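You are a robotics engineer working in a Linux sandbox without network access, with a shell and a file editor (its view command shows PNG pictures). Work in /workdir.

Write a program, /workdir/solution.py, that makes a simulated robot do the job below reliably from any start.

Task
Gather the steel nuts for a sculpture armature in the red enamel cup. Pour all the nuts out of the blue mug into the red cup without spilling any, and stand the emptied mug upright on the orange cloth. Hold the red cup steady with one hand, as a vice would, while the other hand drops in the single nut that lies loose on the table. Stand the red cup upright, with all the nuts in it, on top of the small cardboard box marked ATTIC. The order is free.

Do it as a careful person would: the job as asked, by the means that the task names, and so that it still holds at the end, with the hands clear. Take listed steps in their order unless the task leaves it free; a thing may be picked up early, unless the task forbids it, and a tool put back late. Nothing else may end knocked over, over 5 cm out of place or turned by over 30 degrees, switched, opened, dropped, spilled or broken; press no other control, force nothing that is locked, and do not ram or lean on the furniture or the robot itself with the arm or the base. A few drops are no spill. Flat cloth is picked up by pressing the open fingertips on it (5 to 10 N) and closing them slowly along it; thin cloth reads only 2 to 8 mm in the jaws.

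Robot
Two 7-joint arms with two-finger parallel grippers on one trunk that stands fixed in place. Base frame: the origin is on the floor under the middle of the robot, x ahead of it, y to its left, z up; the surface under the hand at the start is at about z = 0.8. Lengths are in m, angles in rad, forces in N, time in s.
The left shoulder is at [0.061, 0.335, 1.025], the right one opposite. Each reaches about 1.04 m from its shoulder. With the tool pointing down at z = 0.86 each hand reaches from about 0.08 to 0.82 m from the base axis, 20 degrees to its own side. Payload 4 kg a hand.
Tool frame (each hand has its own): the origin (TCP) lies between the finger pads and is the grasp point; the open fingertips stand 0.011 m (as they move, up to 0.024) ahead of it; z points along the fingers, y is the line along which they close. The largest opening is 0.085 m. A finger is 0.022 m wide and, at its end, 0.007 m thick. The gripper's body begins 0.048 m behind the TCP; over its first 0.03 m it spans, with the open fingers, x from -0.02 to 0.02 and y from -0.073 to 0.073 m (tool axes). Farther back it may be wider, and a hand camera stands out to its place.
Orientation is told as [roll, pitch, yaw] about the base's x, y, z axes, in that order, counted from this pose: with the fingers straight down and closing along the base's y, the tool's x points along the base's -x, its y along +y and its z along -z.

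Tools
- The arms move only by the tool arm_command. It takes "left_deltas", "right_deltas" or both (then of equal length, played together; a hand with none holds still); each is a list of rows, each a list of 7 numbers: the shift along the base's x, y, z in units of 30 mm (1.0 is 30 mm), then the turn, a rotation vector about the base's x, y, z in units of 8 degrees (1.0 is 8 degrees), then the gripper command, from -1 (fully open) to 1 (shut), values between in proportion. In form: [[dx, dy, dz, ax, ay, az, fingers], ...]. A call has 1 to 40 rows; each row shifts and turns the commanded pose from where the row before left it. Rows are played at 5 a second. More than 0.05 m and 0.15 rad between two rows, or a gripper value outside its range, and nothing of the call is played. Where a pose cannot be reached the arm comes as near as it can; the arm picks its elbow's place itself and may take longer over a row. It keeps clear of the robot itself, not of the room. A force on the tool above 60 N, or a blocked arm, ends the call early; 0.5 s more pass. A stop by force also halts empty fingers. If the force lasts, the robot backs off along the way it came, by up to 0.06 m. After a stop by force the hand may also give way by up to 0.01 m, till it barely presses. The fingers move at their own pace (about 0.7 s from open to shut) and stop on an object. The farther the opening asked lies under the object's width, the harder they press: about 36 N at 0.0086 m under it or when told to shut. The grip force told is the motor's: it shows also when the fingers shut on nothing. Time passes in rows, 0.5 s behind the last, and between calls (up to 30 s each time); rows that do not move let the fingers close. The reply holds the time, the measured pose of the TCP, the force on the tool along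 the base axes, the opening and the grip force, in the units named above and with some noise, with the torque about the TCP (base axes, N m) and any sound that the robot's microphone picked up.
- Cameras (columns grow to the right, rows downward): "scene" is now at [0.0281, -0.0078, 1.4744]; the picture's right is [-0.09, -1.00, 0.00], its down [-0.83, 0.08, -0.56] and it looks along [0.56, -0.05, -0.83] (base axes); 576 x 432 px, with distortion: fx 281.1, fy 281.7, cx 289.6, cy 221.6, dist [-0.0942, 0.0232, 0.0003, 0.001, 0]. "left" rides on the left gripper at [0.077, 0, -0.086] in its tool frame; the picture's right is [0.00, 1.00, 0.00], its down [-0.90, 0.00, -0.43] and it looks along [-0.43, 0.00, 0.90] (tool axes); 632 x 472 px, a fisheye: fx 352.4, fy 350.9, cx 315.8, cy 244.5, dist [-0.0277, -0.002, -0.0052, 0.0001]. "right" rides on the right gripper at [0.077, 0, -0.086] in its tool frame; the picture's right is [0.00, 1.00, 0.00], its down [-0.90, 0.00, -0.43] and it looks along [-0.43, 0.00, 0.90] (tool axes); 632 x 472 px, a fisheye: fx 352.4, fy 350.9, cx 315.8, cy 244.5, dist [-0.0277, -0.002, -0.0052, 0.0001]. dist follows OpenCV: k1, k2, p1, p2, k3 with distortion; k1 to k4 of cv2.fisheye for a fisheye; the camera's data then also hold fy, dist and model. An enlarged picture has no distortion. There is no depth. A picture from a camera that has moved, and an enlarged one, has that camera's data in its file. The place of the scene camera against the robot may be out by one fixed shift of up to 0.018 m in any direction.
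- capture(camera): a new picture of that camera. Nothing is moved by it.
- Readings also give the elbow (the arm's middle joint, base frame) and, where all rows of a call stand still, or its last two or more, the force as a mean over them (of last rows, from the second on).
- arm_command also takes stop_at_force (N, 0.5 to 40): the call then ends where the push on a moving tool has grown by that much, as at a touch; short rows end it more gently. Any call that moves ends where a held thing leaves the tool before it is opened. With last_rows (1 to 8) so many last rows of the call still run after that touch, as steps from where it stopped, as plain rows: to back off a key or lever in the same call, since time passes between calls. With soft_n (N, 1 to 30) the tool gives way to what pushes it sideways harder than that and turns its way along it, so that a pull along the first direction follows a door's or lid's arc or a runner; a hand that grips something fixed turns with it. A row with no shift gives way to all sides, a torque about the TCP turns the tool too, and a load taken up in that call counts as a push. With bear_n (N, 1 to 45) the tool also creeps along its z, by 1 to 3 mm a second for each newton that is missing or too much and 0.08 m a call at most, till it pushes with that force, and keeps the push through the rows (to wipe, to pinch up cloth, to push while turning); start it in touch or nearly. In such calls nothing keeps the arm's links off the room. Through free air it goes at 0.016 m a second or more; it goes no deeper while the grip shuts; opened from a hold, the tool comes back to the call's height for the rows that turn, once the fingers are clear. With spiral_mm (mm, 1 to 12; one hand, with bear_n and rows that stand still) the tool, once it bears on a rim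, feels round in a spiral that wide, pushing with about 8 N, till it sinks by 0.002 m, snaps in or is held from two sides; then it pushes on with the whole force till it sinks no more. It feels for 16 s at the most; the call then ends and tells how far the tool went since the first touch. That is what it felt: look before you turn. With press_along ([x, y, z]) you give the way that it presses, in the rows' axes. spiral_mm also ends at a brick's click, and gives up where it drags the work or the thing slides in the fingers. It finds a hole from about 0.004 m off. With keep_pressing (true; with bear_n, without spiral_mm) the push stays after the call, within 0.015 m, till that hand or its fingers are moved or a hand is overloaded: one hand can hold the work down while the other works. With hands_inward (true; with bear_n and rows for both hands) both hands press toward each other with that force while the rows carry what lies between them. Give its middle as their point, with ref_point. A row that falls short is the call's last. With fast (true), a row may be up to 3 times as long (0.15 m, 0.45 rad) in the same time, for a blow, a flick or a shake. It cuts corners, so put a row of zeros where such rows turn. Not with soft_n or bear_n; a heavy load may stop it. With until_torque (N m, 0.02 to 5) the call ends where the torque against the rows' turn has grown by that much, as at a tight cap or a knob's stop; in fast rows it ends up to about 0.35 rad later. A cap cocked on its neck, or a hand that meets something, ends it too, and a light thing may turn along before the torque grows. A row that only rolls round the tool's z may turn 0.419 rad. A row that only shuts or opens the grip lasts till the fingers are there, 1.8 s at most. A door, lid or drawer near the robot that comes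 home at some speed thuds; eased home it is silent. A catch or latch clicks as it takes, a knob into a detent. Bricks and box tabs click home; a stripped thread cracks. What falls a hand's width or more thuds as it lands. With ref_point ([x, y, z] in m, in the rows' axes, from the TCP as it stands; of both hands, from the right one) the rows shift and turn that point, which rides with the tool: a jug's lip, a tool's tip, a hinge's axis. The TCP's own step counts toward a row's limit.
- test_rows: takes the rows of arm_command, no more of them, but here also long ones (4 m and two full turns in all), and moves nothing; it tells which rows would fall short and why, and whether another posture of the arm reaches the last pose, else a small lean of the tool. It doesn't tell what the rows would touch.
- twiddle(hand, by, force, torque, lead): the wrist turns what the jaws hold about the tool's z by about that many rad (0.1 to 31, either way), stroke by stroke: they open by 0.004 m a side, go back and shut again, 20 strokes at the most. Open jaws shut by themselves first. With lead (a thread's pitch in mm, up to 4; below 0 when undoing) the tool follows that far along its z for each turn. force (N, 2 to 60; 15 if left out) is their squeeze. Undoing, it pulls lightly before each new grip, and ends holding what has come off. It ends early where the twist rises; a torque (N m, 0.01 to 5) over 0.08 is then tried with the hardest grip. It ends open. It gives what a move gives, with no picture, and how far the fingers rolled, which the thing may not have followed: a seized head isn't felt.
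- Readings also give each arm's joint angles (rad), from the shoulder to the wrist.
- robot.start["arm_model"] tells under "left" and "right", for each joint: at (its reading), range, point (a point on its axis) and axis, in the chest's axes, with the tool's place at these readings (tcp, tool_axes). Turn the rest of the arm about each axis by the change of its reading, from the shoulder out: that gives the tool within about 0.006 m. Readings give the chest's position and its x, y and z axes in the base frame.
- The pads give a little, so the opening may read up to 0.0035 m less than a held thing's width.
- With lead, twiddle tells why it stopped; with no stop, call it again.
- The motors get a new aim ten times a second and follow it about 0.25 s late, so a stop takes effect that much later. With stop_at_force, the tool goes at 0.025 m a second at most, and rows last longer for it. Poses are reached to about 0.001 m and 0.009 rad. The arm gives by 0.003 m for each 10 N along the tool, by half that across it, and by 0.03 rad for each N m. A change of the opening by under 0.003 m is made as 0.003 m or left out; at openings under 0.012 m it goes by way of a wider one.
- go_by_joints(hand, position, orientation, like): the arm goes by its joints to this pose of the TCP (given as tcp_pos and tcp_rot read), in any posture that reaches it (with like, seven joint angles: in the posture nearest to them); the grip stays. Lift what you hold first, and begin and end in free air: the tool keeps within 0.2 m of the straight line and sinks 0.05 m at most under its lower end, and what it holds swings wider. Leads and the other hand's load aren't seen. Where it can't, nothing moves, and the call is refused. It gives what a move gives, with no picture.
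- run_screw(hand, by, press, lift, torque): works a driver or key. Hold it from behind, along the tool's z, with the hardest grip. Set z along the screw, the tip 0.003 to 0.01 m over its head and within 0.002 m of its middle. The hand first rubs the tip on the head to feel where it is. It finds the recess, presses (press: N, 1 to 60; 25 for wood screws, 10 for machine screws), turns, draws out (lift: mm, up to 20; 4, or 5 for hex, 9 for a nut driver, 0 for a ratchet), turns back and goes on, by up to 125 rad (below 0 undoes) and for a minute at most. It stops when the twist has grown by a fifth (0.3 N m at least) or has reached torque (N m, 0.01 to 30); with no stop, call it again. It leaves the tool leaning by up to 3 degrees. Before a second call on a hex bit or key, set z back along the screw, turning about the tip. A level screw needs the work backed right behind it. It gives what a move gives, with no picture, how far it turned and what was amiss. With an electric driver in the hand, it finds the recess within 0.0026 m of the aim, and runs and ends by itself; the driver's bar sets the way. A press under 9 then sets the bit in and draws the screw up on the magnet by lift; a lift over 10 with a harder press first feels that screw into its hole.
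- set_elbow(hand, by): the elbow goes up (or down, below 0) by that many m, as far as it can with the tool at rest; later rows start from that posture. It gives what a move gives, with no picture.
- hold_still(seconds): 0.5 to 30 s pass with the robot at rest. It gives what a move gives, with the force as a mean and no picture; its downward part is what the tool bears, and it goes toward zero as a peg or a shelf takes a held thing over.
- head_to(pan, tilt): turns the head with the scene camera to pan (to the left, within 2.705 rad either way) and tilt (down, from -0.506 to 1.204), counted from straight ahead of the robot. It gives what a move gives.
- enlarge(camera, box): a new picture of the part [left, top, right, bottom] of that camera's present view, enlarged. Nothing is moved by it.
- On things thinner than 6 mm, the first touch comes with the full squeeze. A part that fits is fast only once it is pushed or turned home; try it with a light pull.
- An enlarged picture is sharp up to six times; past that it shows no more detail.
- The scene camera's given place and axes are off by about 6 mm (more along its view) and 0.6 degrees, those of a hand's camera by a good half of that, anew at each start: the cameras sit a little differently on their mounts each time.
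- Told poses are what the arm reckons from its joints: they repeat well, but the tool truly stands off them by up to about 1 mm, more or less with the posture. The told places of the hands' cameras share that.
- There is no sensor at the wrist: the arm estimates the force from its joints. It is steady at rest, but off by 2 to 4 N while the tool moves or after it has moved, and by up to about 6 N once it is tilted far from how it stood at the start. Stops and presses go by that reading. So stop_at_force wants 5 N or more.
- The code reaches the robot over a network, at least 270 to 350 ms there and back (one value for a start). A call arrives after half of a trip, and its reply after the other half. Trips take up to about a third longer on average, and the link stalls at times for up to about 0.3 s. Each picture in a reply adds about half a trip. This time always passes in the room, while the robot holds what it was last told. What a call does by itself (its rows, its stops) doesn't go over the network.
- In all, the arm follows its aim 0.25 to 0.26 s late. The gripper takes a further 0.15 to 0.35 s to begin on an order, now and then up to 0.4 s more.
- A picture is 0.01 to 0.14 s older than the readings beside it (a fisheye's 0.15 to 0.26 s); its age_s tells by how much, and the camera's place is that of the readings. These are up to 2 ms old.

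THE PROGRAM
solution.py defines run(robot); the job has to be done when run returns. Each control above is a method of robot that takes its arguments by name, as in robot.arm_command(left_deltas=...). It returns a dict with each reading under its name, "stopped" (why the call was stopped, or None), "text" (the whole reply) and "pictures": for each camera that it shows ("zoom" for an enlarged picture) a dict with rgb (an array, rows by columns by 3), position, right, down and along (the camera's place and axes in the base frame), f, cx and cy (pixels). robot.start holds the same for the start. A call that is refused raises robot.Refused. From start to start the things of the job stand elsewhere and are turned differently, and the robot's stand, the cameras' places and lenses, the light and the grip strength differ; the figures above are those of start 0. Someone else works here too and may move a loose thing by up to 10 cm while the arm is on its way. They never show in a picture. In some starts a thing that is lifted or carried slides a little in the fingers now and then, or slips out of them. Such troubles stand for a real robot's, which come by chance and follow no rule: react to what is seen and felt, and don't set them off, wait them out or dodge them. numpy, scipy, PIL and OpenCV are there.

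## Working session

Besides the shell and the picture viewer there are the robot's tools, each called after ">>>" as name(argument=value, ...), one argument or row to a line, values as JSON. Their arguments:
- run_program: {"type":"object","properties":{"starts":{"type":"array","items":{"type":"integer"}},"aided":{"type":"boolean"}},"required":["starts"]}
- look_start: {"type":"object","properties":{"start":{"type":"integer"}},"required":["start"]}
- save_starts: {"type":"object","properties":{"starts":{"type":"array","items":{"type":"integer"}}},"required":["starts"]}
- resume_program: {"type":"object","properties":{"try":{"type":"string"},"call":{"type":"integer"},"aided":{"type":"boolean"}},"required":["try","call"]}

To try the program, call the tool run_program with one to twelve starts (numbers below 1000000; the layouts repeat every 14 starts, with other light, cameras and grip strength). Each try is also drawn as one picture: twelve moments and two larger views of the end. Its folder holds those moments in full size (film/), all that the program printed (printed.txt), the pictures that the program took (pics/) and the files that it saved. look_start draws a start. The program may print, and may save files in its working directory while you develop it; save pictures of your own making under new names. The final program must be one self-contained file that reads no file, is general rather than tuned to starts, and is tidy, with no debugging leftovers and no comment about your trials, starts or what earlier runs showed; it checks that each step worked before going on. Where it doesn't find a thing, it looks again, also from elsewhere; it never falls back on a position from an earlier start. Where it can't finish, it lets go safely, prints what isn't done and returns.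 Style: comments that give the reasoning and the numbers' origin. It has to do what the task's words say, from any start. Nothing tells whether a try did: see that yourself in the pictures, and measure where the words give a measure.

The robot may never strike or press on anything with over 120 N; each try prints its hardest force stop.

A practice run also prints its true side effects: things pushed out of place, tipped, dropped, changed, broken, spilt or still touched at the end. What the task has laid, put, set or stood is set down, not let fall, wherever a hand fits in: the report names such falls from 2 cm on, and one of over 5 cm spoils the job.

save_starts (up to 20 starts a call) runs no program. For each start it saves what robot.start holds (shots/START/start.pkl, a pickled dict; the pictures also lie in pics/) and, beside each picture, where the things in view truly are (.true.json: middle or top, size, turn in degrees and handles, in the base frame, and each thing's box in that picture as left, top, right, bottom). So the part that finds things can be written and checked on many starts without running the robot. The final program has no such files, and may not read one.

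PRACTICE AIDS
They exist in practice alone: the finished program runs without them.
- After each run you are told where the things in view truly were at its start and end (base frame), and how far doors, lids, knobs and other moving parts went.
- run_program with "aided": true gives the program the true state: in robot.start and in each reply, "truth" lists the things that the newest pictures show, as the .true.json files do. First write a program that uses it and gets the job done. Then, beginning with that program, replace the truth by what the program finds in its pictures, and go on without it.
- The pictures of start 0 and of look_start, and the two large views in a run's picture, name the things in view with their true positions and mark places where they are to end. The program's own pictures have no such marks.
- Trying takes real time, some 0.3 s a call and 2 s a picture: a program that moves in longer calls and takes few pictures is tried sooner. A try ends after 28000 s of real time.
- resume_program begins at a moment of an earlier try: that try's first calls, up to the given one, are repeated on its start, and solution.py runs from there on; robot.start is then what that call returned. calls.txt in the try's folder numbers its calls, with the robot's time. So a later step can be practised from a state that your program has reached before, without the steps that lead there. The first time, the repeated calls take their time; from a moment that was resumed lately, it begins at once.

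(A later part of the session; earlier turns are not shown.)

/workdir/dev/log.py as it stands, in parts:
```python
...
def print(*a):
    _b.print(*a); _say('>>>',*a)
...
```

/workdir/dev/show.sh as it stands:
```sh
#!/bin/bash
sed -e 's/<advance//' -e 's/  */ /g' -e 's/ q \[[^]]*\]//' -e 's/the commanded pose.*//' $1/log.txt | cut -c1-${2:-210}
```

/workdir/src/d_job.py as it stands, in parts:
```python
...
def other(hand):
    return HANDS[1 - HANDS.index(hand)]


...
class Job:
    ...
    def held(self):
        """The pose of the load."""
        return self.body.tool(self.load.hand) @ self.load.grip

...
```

>>> run_program(
  starts=[34,35,40,41,42,43,44,45,46,47],
  aided=true,
)

```text
start 34: the program ran to its end; ended at 319 s after 138 calls; force stops 0; side effects: none; picture: runs/009_start34/film.png
truly, at the start (base frame, m): mug middle [0.395, -0.032, 0.847], turned 90.0 degrees; enamel mug middle [0.442, 0.119, 0.84], turned -4.0 degrees; steel nut middle [0.395, -0.036, 0.811], turned 90.0 degrees; steel nut middle [0.395, -0.064, 0.811], turned 90.0 degrees; duster middle [0.627, -0.098, 0.801], its own corners [[0.722, -0.185, 0.801], [0.715, -0.008, 0.801], [0.538, -0.013, 0.801], [0.544, -0.19, 0.801]], 100% lying open; steel nut middle [0.531, 0.038, 0.804], turned -18.0 degrees; stored box middle [0.728, 0.141, 0.85], turned -111.0 degrees; stuffed envelope middle [0.415, -0.25, 0.812], turned -90.0 degrees; stuffed envelope middle [0.415, -0.25, 0.804], turned -90.0 degrees; cash box key middle [0.535, -0.35, 0.901], turned 90.0 degrees; moisture meter switch middle [0.415, 0.293, 0.833], slid to 0.0 (shut 0.0, open 0.022); cash box lid middle [0.588, -0.35, 0.878], turned to -0.0 degrees (shut 0.0, open 100.0); moisture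 meter middle [0.434, 0.252, 0.812], turned -70.0 degrees
truly, at the end (base frame, m): mug middle [0.655, -0.092, 0.848], turned 34.0 degrees; enamel mug middle [0.739, 0.159, 0.94], turned 35.0 degrees; duster middle [0.627, -0.098, 0.801], its own corners [[0.722, -0.185, 0.801], [0.715, -0.008, 0.801], [0.538, -0.013, 0.801], [0.544, -0.19, 0.801]], 100% lying open; stored box middle [0.728, 0.141, 0.85], turned -111.0 degrees; cash box key middle [0.535, -0.35, 0.901], turned 90.0 degrees; cash box lid middle [0.588, -0.35, 0.878], turned to -0.0 degrees (shut 0.0, open 100.0); moisture meter switch middle [0.415, 0.293, 0.833], slid to 0.0 (shut 0.0, open 0.022); cash box middle [0.59, -0.35, 0.83], turned -90.0 degrees; moisture meter middle [0.434, 0.252, 0.812], turned -70.0 degrees; stuffed envelope middle [0.415, -0.25, 0.812], turned -90.0 degrees; stuffed envelope middle [0.415, -0.25, 0.804], turned -90.0 degrees; stored box middle [0.695, 0.4, 0.85], turned -90.0 degrees
truly, parts that move: moisture meter switch slides from 0 (shut) to 22 (open) mm: 0 at the start, 0 to 0 on the way, 0 at the end; cash box lid turns from 0 (shut) to 100 (open) degrees: -0 at the start, -0 to -0 on the way, -0 at the end; cash box lock turns from 0 (shut) to 90 (open) degrees: -0 at the start, -0 to -0 on the way, -0 at the end
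All steps are done.

start 35: the program ran to its end; ended at 387 s after 152 calls; force stops 0; side effects: none; picture: runs/009_start35/film.png
truly, at the start (base frame, m): mug middle [0.43, -0.032, 0.847], turned 90.0 degrees; enamel mug middle [0.574, 0.079, 0.84], turned 71.0 degrees; steel nut middle [0.43, -0.036, 0.811], turned 90.0 degrees; steel nut middle [0.43, -0.064, 0.811], turned 90.0 degrees; duster middle [0.677, -0.098, 0.801], its own corners [[0.772, -0.185, 0.801], [0.765, -0.008, 0.801], [0.588, -0.013, 0.801], [0.594, -0.19, 0.801]], 100% lying open; steel nut middle [0.323, -0.035, 0.804], turned -163.0 degrees; stored box middle [0.76, 0.148, 0.85], turned -79.0 degrees; stuffed envelope middle [0.45, -0.25, 0.812], turned -90.0 degrees; cash box key middle [0.585, -0.35, 0.901], turned 90.0 degrees; stuffed envelope middle [0.45, -0.25, 0.804], turned -90.0 degrees; cash box lock middle [0.585, -0.35, 0.877], turned to -0.0 degrees (shut 0.0, open 90.0); cash box lid middle [0.638, -0.35, 0.878], turned to -0.0 degrees (shut 0.0, open 100.0); moisture meter switch middle [0.45, 0.293, 0.833], slid to 0.0 (shut 0.0, open 0.022); moisture meter middle [0.469, 0.252, 0.812], turned -70.0 degrees; cash box middle [0.64, -0.35, 0.83], turned -90.0 degrees
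truly, at the end (base frame, m): mug middle [0.707, -0.1, 0.848], turned -10.0 degrees; enamel mug middle [0.771, 0.163, 0.94], turned 53.0 degrees; duster middle [0.677, -0.098, 0.801], its own corners [[0.772, -0.185, 0.801], [0.765, -0.008, 0.801], [0.588, -0.013, 0.801], [0.594, -0.19, 0.801]], 100% lying open; stored box middle [0.76, 0.148, 0.85], turned -79.0 degrees; cash box key middle [0.585, -0.35, 0.901], turned 90.0 degrees; cash box lock middle [0.585, -0.35, 0.877], turned to -0.0 degrees (shut 0.0, open 90.0); moisture meter switch middle [0.45, 0.293, 0.833], slid to 0.0 (shut 0.0, open 0.022); cash box lid middle [0.638, -0.35, 0.878], turned to -0.0 degrees (shut 0.0, open 100.0); moisture meter middle [0.469, 0.252, 0.812], turned -70.0 degrees; stuffed envelope middle [0.45, -0.25, 0.812], turned -90.0 degrees; stuffed envelope middle [0.45, -0.25, 0.804], turned -90.0 degrees; cash box middle [0.64, -0.35, 0.83], turned -90.0 degrees; stored box middle [0.73, 0.4, 0.85], turned -90.0 degrees
truly, parts that move: cash box lock turns from 0 (shut) to 90 (open) degrees: -0 at the start, -0 to -0 on the way, -0 at the end; cash box lid turns from 0 (shut) to 100 (open) degrees: -0 at the start, -0 to -0 on the way, -0 at the end; moisture meter switch slides from 0 (shut) to 22 (open) mm: 0 at the start, 0 to 0 on the way, 0 at the end
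Setback: the nut is out of sight
All steps are done.

start 40: the program ran to its end; ended at 322 s after 138 calls; force stops 0; side effects: none; picture: runs/009_start40/film.png
truly, at the start (base frame, m): mug middle [0.403, -0.082, 0.847], turned 90.0 degrees; enamel mug middle [0.381, 0.046, 0.84], turned -169.0 degrees; steel nut middle [0.403, -0.086, 0.811], turned 90.0 degrees; steel nut middle [0.403, -0.114, 0.811], turned 90.0 degrees; duster middle [0.627, -0.148, 0.801], its own corners [[0.722, -0.235, 0.801], [0.715, -0.058, 0.801], [0.538, -0.063, 0.801], [0.544, -0.24, 0.801]], 100% lying open; steel nut middle [0.564, -0.022, 0.804], turned -148.0 degrees; stored box middle [0.728, 0.084, 0.85], turned 99.0 degrees; stuffed envelope middle [0.423, -0.3, 0.812], turned -90.0 degrees; moisture meter switch middle [0.423, 0.243, 0.833], slid to 0.0 (shut 0.0, open 0.022); stuffed envelope middle [0.423, -0.3, 0.804], turned -90.0 degrees; cash box key middle [0.535, -0.4, 0.901], turned 90.0 degrees; moisture meter middle [0.442, 0.202, 0.812], turned -70.0 degrees
truly, at the end (base frame, m): mug middle [0.656, -0.149, 0.848], turned -11.0 degrees; enamel mug middle [0.722, 0.072, 0.94], turned -110.0 degrees; duster middle [0.627, -0.148, 0.801], its own corners [[0.722, -0.235, 0.801], [0.715, -0.058, 0.801], [0.538, -0.063, 0.801], [0.544, -0.24, 0.801]], 100% lying open; stored box middle [0.728, 0.084, 0.85], turned 99.0 degrees; cash box key middle [0.535, -0.4, 0.901], turned 90.0 degrees; cash box lid middle [0.588, -0.4, 0.878], turned to -0.0 degrees (shut 0.0, open 100.0); stuffed envelope middle [0.423, -0.3, 0.812], turned -90.0 degrees; cash box middle [0.59, -0.4, 0.83], turned -90.0 degrees; moisture meter switch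 middle [0.423, 0.243, 0.833], slid to 0.0 (shut 0.0, open 0.022); stuffed envelope middle [0.423, -0.3, 0.804], turned -90.0 degrees; moisture meter middle [0.442, 0.202, 0.812], turned -70.0 degrees; stored box middle [0.703, 0.35, 0.85], turned -90.0 degrees
truly, parts that move: moisture meter switch slides from 0 (shut) to 22 (open) mm: 0 at the start, 0 to 0 on the way, 0 at the end; cash box lid turns from 0 (shut) to 100 (open) degrees: -0 at the start, -0 to -0 on the way, -0 at the end; cash box lock turns from 0 (shut) to 90 (open) degrees: -0 at the start, -0 to -0 on the way, -0 at the end
All steps are done.

start 41: the program ran to its end; ended at 338 s after 139 calls; force stops 0; side effects: none; picture: runs/009_start41/film.png
truly, at the start (base frame, m): mug middle [0.43, 0.014, 0.847], turned 90.0 degrees; enamel mug middle [0.436, 0.144, 0.84], turned 14.0 degrees; steel nut middle [0.43, 0.01, 0.811], turned 90.0 degrees; duster middle [0.727, -0.098, 0.801], its own corners [[0.822, -0.185, 0.801], [0.815, -0.008, 0.801], [0.638, -0.014, 0.801], [0.644, -0.19, 0.801]], 100% lying open; steel nut middle [0.558, 0.086, 0.804], turned 168.0 degrees; stored box middle [0.647, 0.228, 0.85], turned -177.0 degrees; stuffed envelope middle [0.45, -0.204, 0.812], turned -90.0 degrees; stuffed envelope middle [0.45, -0.204, 0.804], turned -90.0 degrees; cash box key middle [0.635, -0.35, 0.901], turned 90.0 degrees
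truly, at the end (base frame, m): mug middle [0.755, -0.102, 0.848], turned 0.0 degrees; enamel mug middle [0.649, 0.239, 0.94], turned 54.0 degrees; duster middle [0.724, -0.099, 0.801], its own corners [[0.818, -0.186, 0.801], [0.814, -0.01, 0.801], [0.636, -0.013, 0.801], [0.641, -0.19, 0.801]], 100% lying open; stored box middle [0.647, 0.228, 0.85], turned -177.0 degrees; cash box key middle [0.635, -0.35, 0.901], turned 90.0 degrees; moisture meter switch middle [0.45, 0.339, 0.833], slid to 0.0 (shut 0.0, open 0.022); cash box lock middle [0.635, -0.35, 0.877], turned to -0.0 degrees (shut 0.0, open 90.0); moisture meter middle [0.469, 0.298, 0.812], turned -70.0 degrees; cash box lid middle [0.688, -0.35, 0.878], turned to -0.0 degrees (shut 0.0, open 100.0); stuffed envelope middle [0.45, -0.204, 0.812], turned -90.0 degrees; stuffed envelope middle [0.45, -0.204, 0.804], turned -90.0 degrees; stored box middle [0.73, 0.446, 0.85], turned -90.0 degrees; cash box middle [0.69, -0.35, 0.83], turned -90.0 degrees
truly, parts that move: moisture meter switch slides from 0 (shut) to 22 (open) mm: 0 at the start, 0 to 0 on the way, 0 at the end; cash box lid turns from 0 (shut) to 100 (open) degrees: -0 at the start, -0 to -0 on the way, -0 at the end; cash box lock turns from 0 (shut) to 90 (open) degrees: -0 at the start, -0 to -0 on the way, -0 at the end
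All steps are done.

start 42: the program ran to its end; ended at 343 s after 138 calls; force stops 0; side effects: none; picture: runs/009_start42/film.png
truly, at the start (base frame, m): mug middle [0.385, -0.032, 0.847], turned 90.0 degrees; enamel mug middle [0.352, 0.095, 0.84], turned -1.0 degrees; steel nut middle [0.385, -0.036, 0.811], turned 90.0 degrees; steel nut middle [0.385, -0.064, 0.811], turned 90.0 degrees; duster middle [0.627, -0.098, 0.801], its own corners [[0.722, -0.185, 0.801], [0.715, -0.008, 0.801], [0.538, -0.013, 0.801], [0.544, -0.19, 0.801]], 100% lying open; steel nut middle [0.48, -0.06, 0.804], turned -118.0 degrees; stored box middle [0.733, 0.099, 0.85], turned 179.0 degrees; cash box key middle [0.535, -0.35, 0.901], turned 90.0 degrees; cash box lock middle [0.535, -0.35, 0.877], turned to -0.0 degrees (shut 0.0, open 90.0); stuffed envelope middle [0.405, -0.25, 0.812], turned -90.0 degrees; stuffed envelope middle [0.405, -0.25, 0.804], turned -90.0 degrees; cash box lid middle [0.588, -0.35, 0.878], turned to -0.0 degrees (shut 0.0, open 100.0); moisture meter switch middle [0.405, 0.293, 0.833], slid to 0.0 (shut 0.0, open 0.022); moisture meter middle [0.424, 0.252, 0.812], turned -70.0 degrees; cash box middle [0.59, -0.35, 0.83], turned -90.0 degrees
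truly, at the end (base frame, m): mug middle [0.643, -0.111, 0.848], turned 0.0 degrees; enamel mug middle [0.735, 0.128, 0.94], turned 66.0 degrees; duster middle [0.627, -0.098, 0.801], its own corners [[0.722, -0.185, 0.801], [0.715, -0.008, 0.801], [0.538, -0.013, 0.801], [0.544, -0.19, 0.801]], 100% lying open; stored box middle [0.733, 0.099, 0.85], turned 179.0 degrees; cash box key middle [0.535, -0.35, 0.901], turned 90.0 degrees; cash box lid middle [0.588, -0.35, 0.878], turned to -0.0 degrees (shut 0.0, open 100.0); moisture meter switch middle [0.405, 0.293, 0.833], slid to 0.0 (shut 0.0, open 0.022); cash box middle [0.59, -0.35, 0.83], turned -90.0 degrees; moisture meter middle [0.424, 0.252, 0.812], turned -70.0 degrees; stuffed envelope middle [0.405, -0.25, 0.812], turned -90.0 degrees; stored box middle [0.685, 0.4, 0.85], turned -90.0 degrees; stuffed envelope middle [0.405, -0.25, 0.804], turned -90.0 degrees
truly, parts that move: cash box lock turns from 0 (shut) to 90 (open) degrees: -0 at the start, -0 to -0 on the way, -0 at the end; cash box lid turns from 0 (shut) to 100 (open) degrees: -0 at the start, -0 to -0 on the way, -0 at the end; moisture meter switch slides from 0 (shut) to 22 (open) mm: 0 at the start, 0 to 0 on the way, 0 at the end
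All steps are done.

start 43: the program ran to its end; ended at 328 s after 138 calls; force stops 0; side effects: none; picture: runs/009_start43/film.png
truly, at the start (base frame, m): mug middle [0.43, 0.028, 0.847], turned 90.0 degrees; enamel mug middle [0.43, 0.195, 0.84], turned 90.0 degrees; steel nut middle [0.43, 0.024, 0.811], turned 90.0 degrees; steel nut middle [0.43, -0.004, 0.811], turned 90.0 degrees; duster middle [0.727, -0.148, 0.801], its own corners [[0.822, -0.235, 0.801], [0.815, -0.058, 0.801], [0.638, -0.064, 0.801], [0.644, -0.24, 0.801]], 100% lying open; steel nut middle [0.679, 0.027, 0.804], turned -81.0 degrees; stored box middle [0.849, 0.132, 0.85], turned 94.0 degrees; stuffed envelope middle [0.45, -0.19, 0.812], turned -90.0 degrees; stuffed envelope middle [0.45, -0.19, 0.804], turned -90.0 degrees; moisture meter switch middle [0.45, 0.353, 0.833], slid to 0.0 (shut 0.0, open 0.022); moisture meter middle [0.469, 0.312, 0.812], turned -70.0 degrees
truly, at the end (base frame, m): mug middle [0.747, -0.143, 0.848], turned 0.0 degrees; enamel mug middle [0.863, 0.14, 0.94], turned 27.0 degrees; duster middle [0.727, -0.148, 0.801], its own corners [[0.822, -0.235, 0.801], [0.815, -0.058, 0.801], [0.638, -0.064, 0.801], [0.644, -0.24, 0.801]], 100% lying open; stored box middle [0.849, 0.132, 0.85], turned 94.0 degrees; cash box key middle [0.635, -0.4, 0.901], turned 90.0 degrees; moisture meter switch middle [0.45, 0.353, 0.833], slid to 0.0 (shut 0.0, open 0.022); cash box lock middle [0.635, -0.4, 0.877], turned to -0.0 degrees (shut 0.0, open 90.0); moisture meter middle [0.469, 0.312, 0.812], turned -70.0 degrees; cash box lid middle [0.688, -0.4, 0.878], turned to -0.0 degrees (shut 0.0, open 100.0); stuffed envelope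 middle [0.45, -0.19, 0.812], turned -90.0 degrees; cash box middle [0.69, -0.4, 0.83], turned -90.0 degrees; stored box middle [0.73, 0.46, 0.85], turned -90.0 degrees; stuffed envelope middle [0.45, -0.19, 0.804], turned -90.0 degrees
truly, parts that move: moisture meter switch slides from 0 (shut) to 22 (open) mm: 0 at the start, 0 to 0 on the way, 0 at the end; cash box lid turns from 0 (shut) to 100 (open) degrees: -0 at the start, -0 to -0 on the way, -0 at the end; cash box lock turns from 0 (shut) to 90 (open) degrees: -0 at the start, -0 to -0 on the way, -0 at the end
All steps are done.

start 44: the program ran to its end; ended at 314 s after 138 calls; force stops 0; side effects: none; picture: runs/009_start44/film.png
truly, at the start (base frame, m): mug middle [0.413, -0.082, 0.847], turned 90.0 degrees; enamel mug middle [0.279, 0.045, 0.84], turned -71.0 degrees; steel nut middle [0.413, -0.086, 0.811], turned 90.0 degrees; steel nut middle [0.413, -0.114, 0.811], turned 90.0 degrees; duster middle [0.627, -0.148, 0.801], its own corners [[0.722, -0.235, 0.801], [0.715, -0.058, 0.801], [0.538, -0.063, 0.801], [0.544, -0.24, 0.801]], 100% lying open; steel nut middle [0.324, -0.076, 0.804], turned -20.0 degrees; stored box middle [0.721, 0.053, 0.85], turned 169.0 degrees; cash box key middle [0.535, -0.4, 0.901], turned 90.0 degrees; stuffed envelope middle [0.433, -0.3, 0.812], turned -90.0 degrees; cash box lock middle [0.535, -0.4, 0.877], turned to -0.0 degrees (shut 0.0, open 90.0); moisture meter switch middle [0.433, 0.243, 0.833], slid to 0.0 (shut 0.0, open 0.022); stuffed envelope middle [0.433, -0.3, 0.804], turned -90.0 degrees; moisture meter middle [0.452, 0.202, 0.812], turned -70.0 degrees; cash box lid middle [0.588, -0.4, 0.878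], turned to -0.0 degrees (shut 0.0, open 100.0); cash box middle [0.59, -0.4, 0.83], turned -90.0 degrees
truly, at the end (base frame, m): mug middle [0.648, -0.152, 0.848], turned 10.0 degrees; enamel mug middle [0.735, 0.06, 0.94], turned 10.0 degrees; duster middle [0.627, -0.148, 0.801], its own corners [[0.722, -0.235, 0.801], [0.715, -0.058, 0.801], [0.538, -0.063, 0.801], [0.544, -0.24, 0.801]], 100% lying open; stored box middle [0.721, 0.053, 0.85], turned 169.0 degrees; cash box key middle [0.535, -0.4, 0.901], turned 90.0 degrees; cash box lid middle [0.588, -0.4, 0.878], turned to -0.0 degrees (shut 0.0, open 100.0); stuffed envelope middle [0.433, -0.3, 0.812], turned -90.0 degrees; cash box middle [0.59, -0.4, 0.83], turned -90.0 degrees; moisture meter switch middle [0.433, 0.243, 0.833], slid to 0.0 (shut 0.0, open 0.022); stuffed envelope middle [0.433, -0.3, 0.804], turned -90.0 degrees; moisture meter middle [0.452, 0.202, 0.812], turned -70.0 degrees; stored box middle [0.713, 0.35, 0.85], turned -90.0 degrees
truly, parts that move: cash box lock turns from 0 (shut) to 90 (open) degrees: -0 at the start, -0 to -0 on the way, -0 at the end; moisture meter switch slides from 0 (shut) to 22 (open) mm: 0 at the start, 0 to 0 on the way, 0 at the end; cash box lid turns from 0 (shut) to 100 (open) degrees: -0 at the start, -0 to -0 on the way, -0 at the end
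All steps are done.

start 45: the program ran to its end; ended at 305 s after 138 calls; force stops 0; side effects: none; picture: runs/009_start45/film.png
truly, at the start (base frame, m): mug middle [0.451, -0.082, 0.847], turned 90.0 degrees; enamel mug middle [0.532, 0.057, 0.84], turned 1.0 degrees; steel nut middle [0.451, -0.086, 0.811], turned 90.0 degrees; duster middle [0.677, -0.148, 0.801], its own corners [[0.772, -0.235, 0.801], [0.765, -0.058, 0.801], [0.588, -0.063, 0.801], [0.594, -0.24, 0.801]], 100% lying open; steel nut middle [0.577, -0.034, 0.804], turned -50.0 degrees; stored box middle [0.718, 0.101, 0.85], turned 82.0 degrees; moisture meter switch middle [0.471, 0.243, 0.833], slid to 0.0 (shut 0.0, open 0.022); moisture meter middle [0.49, 0.202, 0.812], turned -70.0 degrees; stuffed envelope middle [0.471, -0.3, 0.812], turned -90.0 degrees; stuffed envelope middle [0.471, -0.3, 0.804], turned -90.0 degrees; cash box key middle [0.585, -0.4, 0.901], turned 90.0 degrees
truly, at the end (base frame, m): mug middle [0.701, -0.15, 0.848], turned 15.0 degrees; enamel mug middle [0.73, 0.112, 0.94], turned 29.0 degrees; duster middle [0.677, -0.148, 0.801], its own corners [[0.772, -0.235, 0.801], [0.765, -0.058, 0.801], [0.588, -0.063, 0.801], [0.594, -0.24, 0.801]], 100% lying open; stored box middle [0.718, 0.101, 0.85], turned 82.0 degrees; cash box key middle [0.585, -0.4, 0.901], turned 90.0 degrees; cash box lid middle [0.638, -0.4, 0.878], turned to -0.0 degrees (shut 0.0, open 100.0); stuffed envelope middle [0.471, -0.3, 0.812], turned -90.0 degrees; moisture meter switch middle [0.471, 0.243, 0.833], slid to 0.0 (shut 0.0, open 0.022); stuffed envelope middle [0.471, -0.3, 0.804], turned -90.0 degrees; cash box middle [0.64, -0.4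, 0.83], turned -90.0 degrees; moisture meter middle [0.49, 0.202, 0.812], turned -70.0 degrees; stored box middle [0.751, 0.35, 0.85], turned -90.0 degrees
truly, parts that move: moisture meter switch slides from 0 (shut) to 22 (open) mm: 0 at the start, 0 to 0 on the way, 0 at the end; cash box lid turns from 0 (shut) to 100 (open) degrees: -0 at the start, -0 to -0 on the way, -0 at the end
All steps are done.

start 46: the program ran to its end; ended at 336 s after 139 calls; force stops 0; side effects: none; picture: runs/009_start46/film.png
truly, at the start (base frame, m): mug middle [0.328, 0.018, 0.847], turned 90.0 degrees; enamel mug middle [0.328, 0.185, 0.84], turned 90.0 degrees; steel nut middle [0.328, 0.014, 0.811], turned 90.0 degrees; steel nut middle [0.328, -0.014, 0.811], turned 90.0 degrees; duster middle [0.677, -0.048, 0.801], its own corners [[0.772, -0.135, 0.801], [0.765, 0.042, 0.801], [0.588, 0.037, 0.801], [0.594, -0.14, 0.801]], 100% lying open; steel nut middle [0.55, -0.029, 0.804], turned 137.0 degrees; stored box middle [0.571, 0.183, 0.85], turned -59.0 degrees; stuffed envelope middle [0.348, -0.2, 0.812], turned -90.0 degrees; stuffed envelope middle [0.348, -0.2, 0.804], turned -90.0 degrees; cash box key middle [0.585, -0.3, 0.901], turned 90.0 degrees; moisture meter switch middle [0.348, 0.343, 0.833], slid to 0.0 (shut 0.0, open 0.022); cash box lid middle [0.638, -0.3, 0.878], turned to -0.0 degrees (shut 0.0, open 100.0); moisture meter middle [0.367, 0.302, 0.812], turned -70.0 degrees
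truly, at the end (base frame, m): mug middle [0.711, -0.065, 0.848], turned -15.0 degrees; enamel mug middle [0.573, 0.206, 0.94], turned 69.0 degrees; steel nut middle [0.575, 0.168, 0.914], turned 77.0 degrees; duster middle [0.677, -0.048, 0.801], its own corners [[0.771, -0.135, 0.801], [0.765, 0.042, 0.801], [0.588, 0.037, 0.801], [0.594, -0.14, 0.801]], 100% lying open; stored box middle [0.571, 0.183, 0.85], turned -59.0 degrees; cash box key middle [0.585, -0.3, 0.901], turned 90.0 degrees; cash box lock middle [0.585, -0.3, 0.877], turned to -0.0 degrees (shut 0.0, open 90.0); moisture meter switch middle [0.348, 0.343, 0.833], slid to 0.0 (shut 0.0, open 0.022); stored box middle [0.628, 0.45, 0.85], turned -90.0 degrees; cash box lid middle [0.638, -0.3, 0.878], turned to -0.0 degrees (shut 0.0, open 100.0); moisture meter middle [0.367, 0.302, 0.812], turned -70.0 degrees; cash box middle [0.64, -0.3, 0.83], turned -90.0 degrees; stuffed envelope middle [0.348, -0.2, 0.812], turned -90.0 degrees; stuffed envelope middle [0.348, -0.2, 0.804], turned -90.0 degrees
truly, parts that move: moisture meter switch slides from 0 (shut) to 22 (open) mm: 0 at the start, 0 to 0 on the way, 0 at the end; cash box lid turns from 0 (shut) to 100 (open) degrees: -0 at the start, -0 to -0 on the way, -0 at the end; cash box lock turns from 0 (shut) to 90 (open) degrees: -0 at the start, -0 to -0 on the way, -0 at the end
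All steps are done.

start 47: the program ran to its end; ended at 333 s after 138 calls; force stops 0; side effects: none; picture: runs/009_start47/film.png
truly, at the start (base frame, m): mug middle [0.443, -0.082, 0.847], turned 90.0 degrees; enamel mug middle [0.366, 0.115, 0.84], turned 110.0 degrees; steel nut middle [0.443, -0.086, 0.811], turned 90.0 degrees; duster middle [0.677, -0.148, 0.801], its own corners [[0.772, -0.235, 0.801], [0.765, -0.058, 0.801], [0.588, -0.063, 0.801], [0.594, -0.24, 0.801]], 100% lying open; steel nut middle [0.526, 0.022, 0.804], turned 116.0 degrees; stored box middle [0.802, 0.114, 0.85], turned -92.0 degrees; moisture meter switch middle [0.463, 0.243, 0.833], slid to 0.0 (shut 0.0, open 0.022); stuffed envelope middle [0.463, -0.3, 0.812], turned -90.0 degrees; stuffed envelope middle [0.463, -0.3, 0.804], turned -90.0 degrees; moisture meter middle [0.482, 0.202, 0.812], turned -70.0 degrees; cash box key middle [0.585, -0.4, 0.901], turned 90.0 degrees
truly, at the end (base frame, m): mug middle [0.703, -0.157, 0.848], turned -15.0 degrees; enamel mug middle [0.804, 0.143, 0.94], turned 94.0 degrees; duster middle [0.677, -0.148, 0.801], its own corners [[0.772, -0.235, 0.801], [0.765, -0.058, 0.801], [0.588, -0.063, 0.801], [0.594, -0.24, 0.801]], 100% lying open; stored box middle [0.802, 0.114, 0.85], turned -92.0 degrees; cash box key middle [0.585, -0.4, 0.901], turned 90.0 degrees; cash box lock middle [0.585, -0.4, 0.877], turned to -0.0 degrees (shut 0.0, open 90.0); cash box lid middle [0.638, -0.4, 0.878], turned to -0.0 degrees (shut 0.0, open 100.0); stuffed envelope middle [0.463, -0.3, 0.812], turned -90.0 degrees; moisture meter switch middle [0.463, 0.243, 0.833], slid to 0.0 (shut 0.0, open 0.022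); stuffed envelope middle [0.463, -0.3, 0.804], turned -90.0 degrees; cash box middle [0.64, -0.4, 0.83], turned -90.0 degrees; moisture meter middle [0.482, 0.202, 0.812], turned -70.0 degrees; stored box middle [0.743, 0.35, 0.85], turned -90.0 degrees
truly, parts that move: moisture meter switch slides from 0 (shut) to 22 (open) mm: 0 at the start, 0 to 0 on the way, 0 at the end; cash box lid turns from 0 (shut) to 100 (open) degrees: -0 at the start, -0 to -0 on the way, -0 at the end; cash box lock turns from 0 (shut) to 90 (open) degrees: -0 at the start, -0 to -0 on the way, -0 at the end
All steps are done.
```

```bash
cd /workdir; cat > dev/sum.py <<'EOF'
import sys,re,glob,ast,numpy as np
for r in sorted(glob.glob(sys.argv[1])):
    L=open(r+'/log.txt').read().split('\n'); est={'blue':0,'red':0}; held=[]; goal=0; nuts=[]; other=[]
    for l in L:
        m=re.search(r'EST (\w+) \w+ err (\[.*?\]) handle (-?\d+)',l)
        if m: est[m[1]]=max(est[m[1]],np.hypot(*ast.literal_eval(m[2])[:2]))
        m=re.search(r'HELD err (\[.*?\]) tilt est (\d+) true (\d+)',l)
        if m and int(m[2])<40: held.append((np.linalg.norm(ast.literal_eval(m[1])),int(m[2]),int(m[3])))
        m=re.search(r'GOAL err (\[.*?\])',l)
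        if m: goal=max(goal,np.hypot(*ast.literal_eval(m[1])))
        m=re.search(r'SURVEY missing (\[.*?\]) boxes (\[.*?\]).* nuts (.*)',l)
        if m: nuts.append(str(len(ast.literal_eval(m[3])))+(m[1] if m[1]!='[]' else '')+('' if 'CELLAR' in m[2] else 'noC'))
        if re.search('SHIFTED|hook|REFUSED|TEST|>>>',l): other.append(l.strip()[:90])
    print(r[5:],f"mug {est['blue']:.0f} cup {est['red']:.0f} goal {goal:.0f} held {max(h[0] for h in held):.0f} tilts",[f'{e}/{t}' for _,e,t in held if max(e,t)>4],'nuts',','.join(nuts),other)
EOF
python3 dev/sum.py 'runs/009*'; grep -c . runs/009_start35/calls.txt; dev/show.sh runs/009_start35 170 | grep -v "EST\|HELD\|GOAL" | sed -n 18,32p
```

```text
009_start34 mug 2 cup 6 goal 14 held 10 tilts ['4/6'] nuts 1,1,0,0 ['>>> All steps are done.']
009_start35 mug 2 cup 8 goal 11 held 7 tilts ['4/6'] nuts 1,1,1,0,0 ['>>> Setback: the nut is out of sight', '>>> All steps are done.']
009_start40 mug 2 cup 4 goal 9 held 9 tilts ['4/6'] nuts 1,1,0,0 ['>>> All steps are done.']
009_start41 mug 4 cup 4 goal 14 held 8 tilts ['5/2', '4/6'] nuts 1,1,0,0 ['>>> All steps are done.']
009_start42 mug 4 cup 5 goal 14 held 11 tilts ['0/6', '2/5'] nuts 1,1,0,0 ['>>> All steps are done.']
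009_start43 mug 1 cup 4 goal 9 held 9 tilts ['4/6'] nuts 1,1,0,0 ['>>> All steps are done.']
009_start44 mug 3 cup 8 goal 9 held 9 tilts ['0/5', '0/5'] nuts 1,1,0,0 ['>>> All steps are done.']
009_start45 mug 3 cup 4 goal 12 held 9 tilts ['5/6'] nuts 1,1,0,0 ['>>> All steps are done.']
009_start46 mug 1 cup 4 goal 22 held 7 tilts ['5/1', '4/5'] nuts 1,1,0,0 ['>>> All steps are done.']
009_start47 mug 4 cup 6 goal 18 held 8 tilts ['4/5'] nuts 1,1,0,0 ['>>> All steps are done.']
152
 130.1 r set_down<stand [0.6833, -0.1, 0.8799] F [1.2, 2.7, -1.8] gap 0.0773 stopped in row 18 (right hand): the force on the tool changed by as much as was asked; 
 131.5 r set_down<stand [0.683, -0.0998, 0.8799] F [0.5, 2.5, -2.1] gap 0.0773 stopped in row 2 (right hand): the force on the tool changed by as much as was asked; 
 133.0 r set_jaws<let_go<set_down<stand [0.683, -0.0998, 0.8803] F [0.6, 2.5, -0.8] gap 0.0851
 134.5 r withdraw<let_go<set_down<stand [0.6433, -0.1114, 0.9077] F [2.3, 2.2, 0.4] gap 0.0851
 137.0 r withdraw<let_go<set_down<stand [0.6427, -0.111, 1.059] F [1.2, 2.5, 0.6] gap 0.0851
 144.7 r travel<go_to<park<survey [0.4499, -0.4201, 1.1197] F [1.3, 4.4, -2.5] gap 0.0851
 SURVEY missing [] boxes ['ATTIC', 'CELLAR'] {'blue mug': [3, 2, -1], 'red cup': [4, 4, 0]} nuts [[0.325, -0.032, 0.8]]
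 159.3 r set_jaws<grasp<take_nut [0.4498, -0.4201, 1.1199] F [1.4, 4.5, -2.7] gap 0.04
 169.2 r travel<grasp<take_nut [0.325, -0.0316, 1.0597] F [2.4, 2.1, -0.4] gap 0.04
 171.6 r move<grasp<take_nut [0.3242, -0.0368, 0.9155] F [1.1, 1.7, -1.3] gap 0.04
 173.7 r move<grasp<take_nut [0.3239, -0.0357, 0.8709] F [0.6, 1.5, -0.5] gap 0.04
>>> Setback: the nut is out of sight
 176.3 r wait<recover [0.3243, -0.0355, 0.8712] F [0.6, 1.4, -0.5] gap 0.04
 177.8 r withdraw<let_go<recover [0.3241, -0.0355, 0.9217] F [1.3, 2.0, -1.0] gap 0.04
 179.5 r withdraw<let_go<recover [0.3245, -0.0363, 1.0594] F [2.2, 2.5, -1.2] gap 0.04
```

View /workdir/runs/009_start46/film.png

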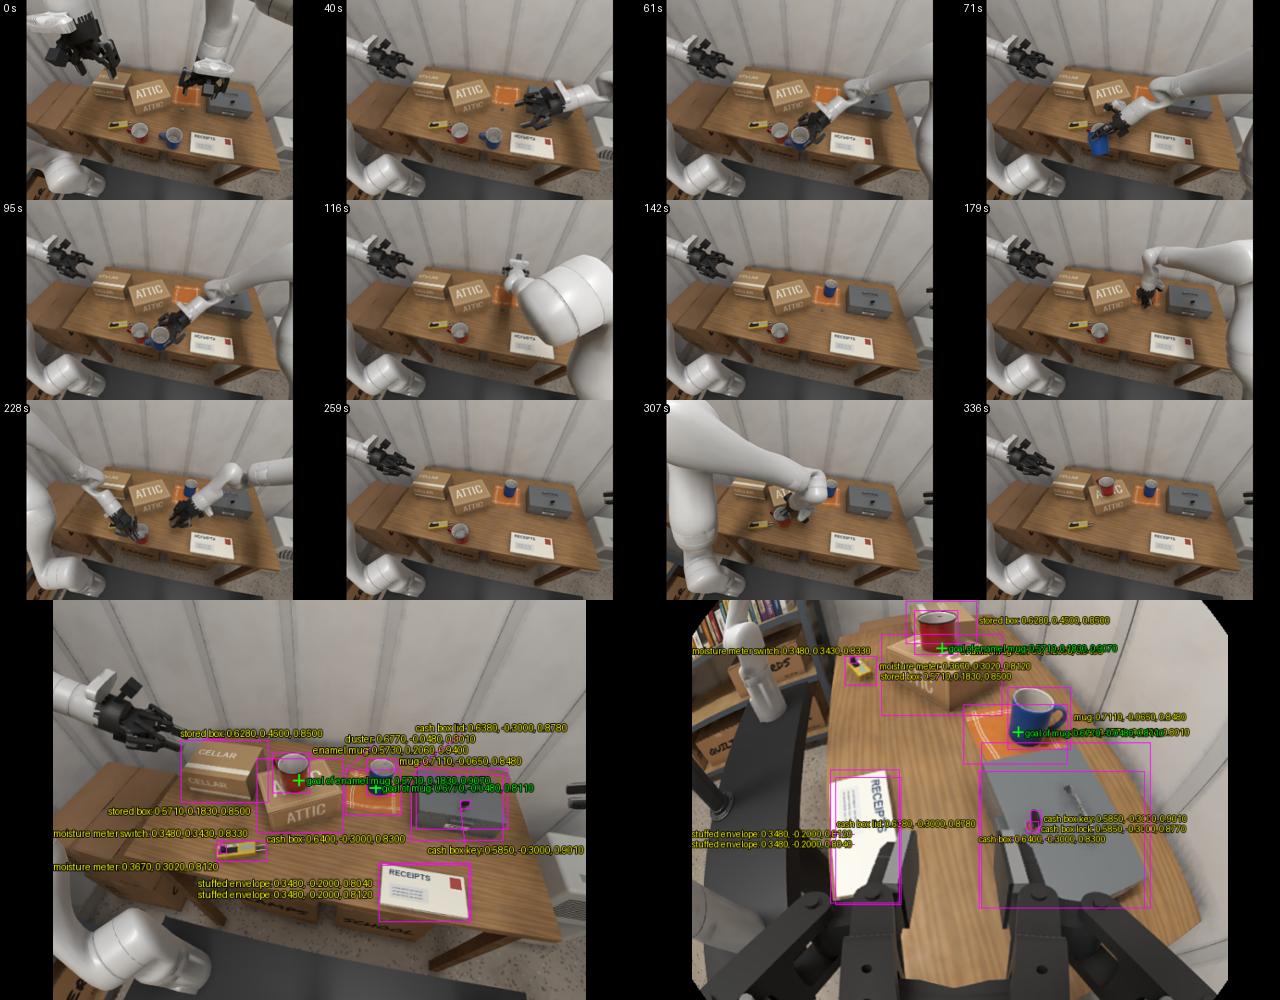

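```bash
cd /workdir && ls && ls src dev runs | head -150 && wc -l src/*.py && cat dev/build.sh
```

```text
dev
pics
runs
shots
solution.py
src
start0
dev:
aid.py
build.sh
cache0.pkl
cache1.pkl
cam.py
d_job_old.py
data.py
env.py
exp_pour.py
hands0.png
hands1.png
hands2.png
hands3.png
heldmug.pkl
log.py
m.png
m0.png
m1.png
mont.py
pm.py
scenes0.png
scenes1.png
scenes2.png
show.sh
simroom.py
sum.py
t1.py
t10.py
t11.py
t12.py
t13.py
t14.py
t15.py
t16.py
t17.py
t18.py
t19.py
t2.py
t20.py
t21.py
t22.py
t23.py
t24.py
t25.py
t26.py
t27.py
t28.py
t29.py
t3.py
t30.py
t31.py
t32.py
t33.py
t34.py
t35.py
t36.py
t37.py
t38.py
t4.py
t5.py
t6.py
t7.py
t8.py
t9.py
truth.py

runs:
002_start0
003_start0
004_start0
005_start1
005_start2
005_start3
006_start10
006_start11
006_start12
006_start13
006_start4
006_start5
006_start6
006_start7
006_start8
006_start9
007_start14
007_start15
007_start16
007_start17
007_start18
007_start19
007_start21
007_start22
007_start24
007_start25
007_start26
007_start27
008_start28
008_start29
008_start30
008_start31
008_start32
008_start33
008_start34
008_start35
008_start36
008_start37
008_start38
008_start39
009_start34
009_start35
009_start40
009_start41
009_start42
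009_start43
009_start44
009_start45
009_start46
009_start47

src:
a_head.py
b_see.py
c_plan.py
d_job.py
  325 src/a_head.py
  438 src/b_see.py
  209 src/c_plan.py
  507 src/d_job.py
 1479 total
#!/bin/bash
# usage: build.sh truth|log|final
cd /workdir
case $1 in
 truth) parts="src/a_head.py src/c_plan.py src/d_job.py dev/log.py dev/aid.py";;
 log) parts="src/a_head.py src/b_see.py src/c_plan.py src/d_job.py dev/log.py";;
 final) parts="src/a_head.py src/b_see.py src/c_plan.py src/d_job.py";;
esac
python3 - $parts <<'PY'
import sys
open('solution.py','w').write('\n\n\n'.join(open(f).read().strip('\n') for f in sys.argv[1:])+'\n')
PY
python3 -c "import ast;ast.parse(open('solution.py').read())" && wc -l solution.py
```

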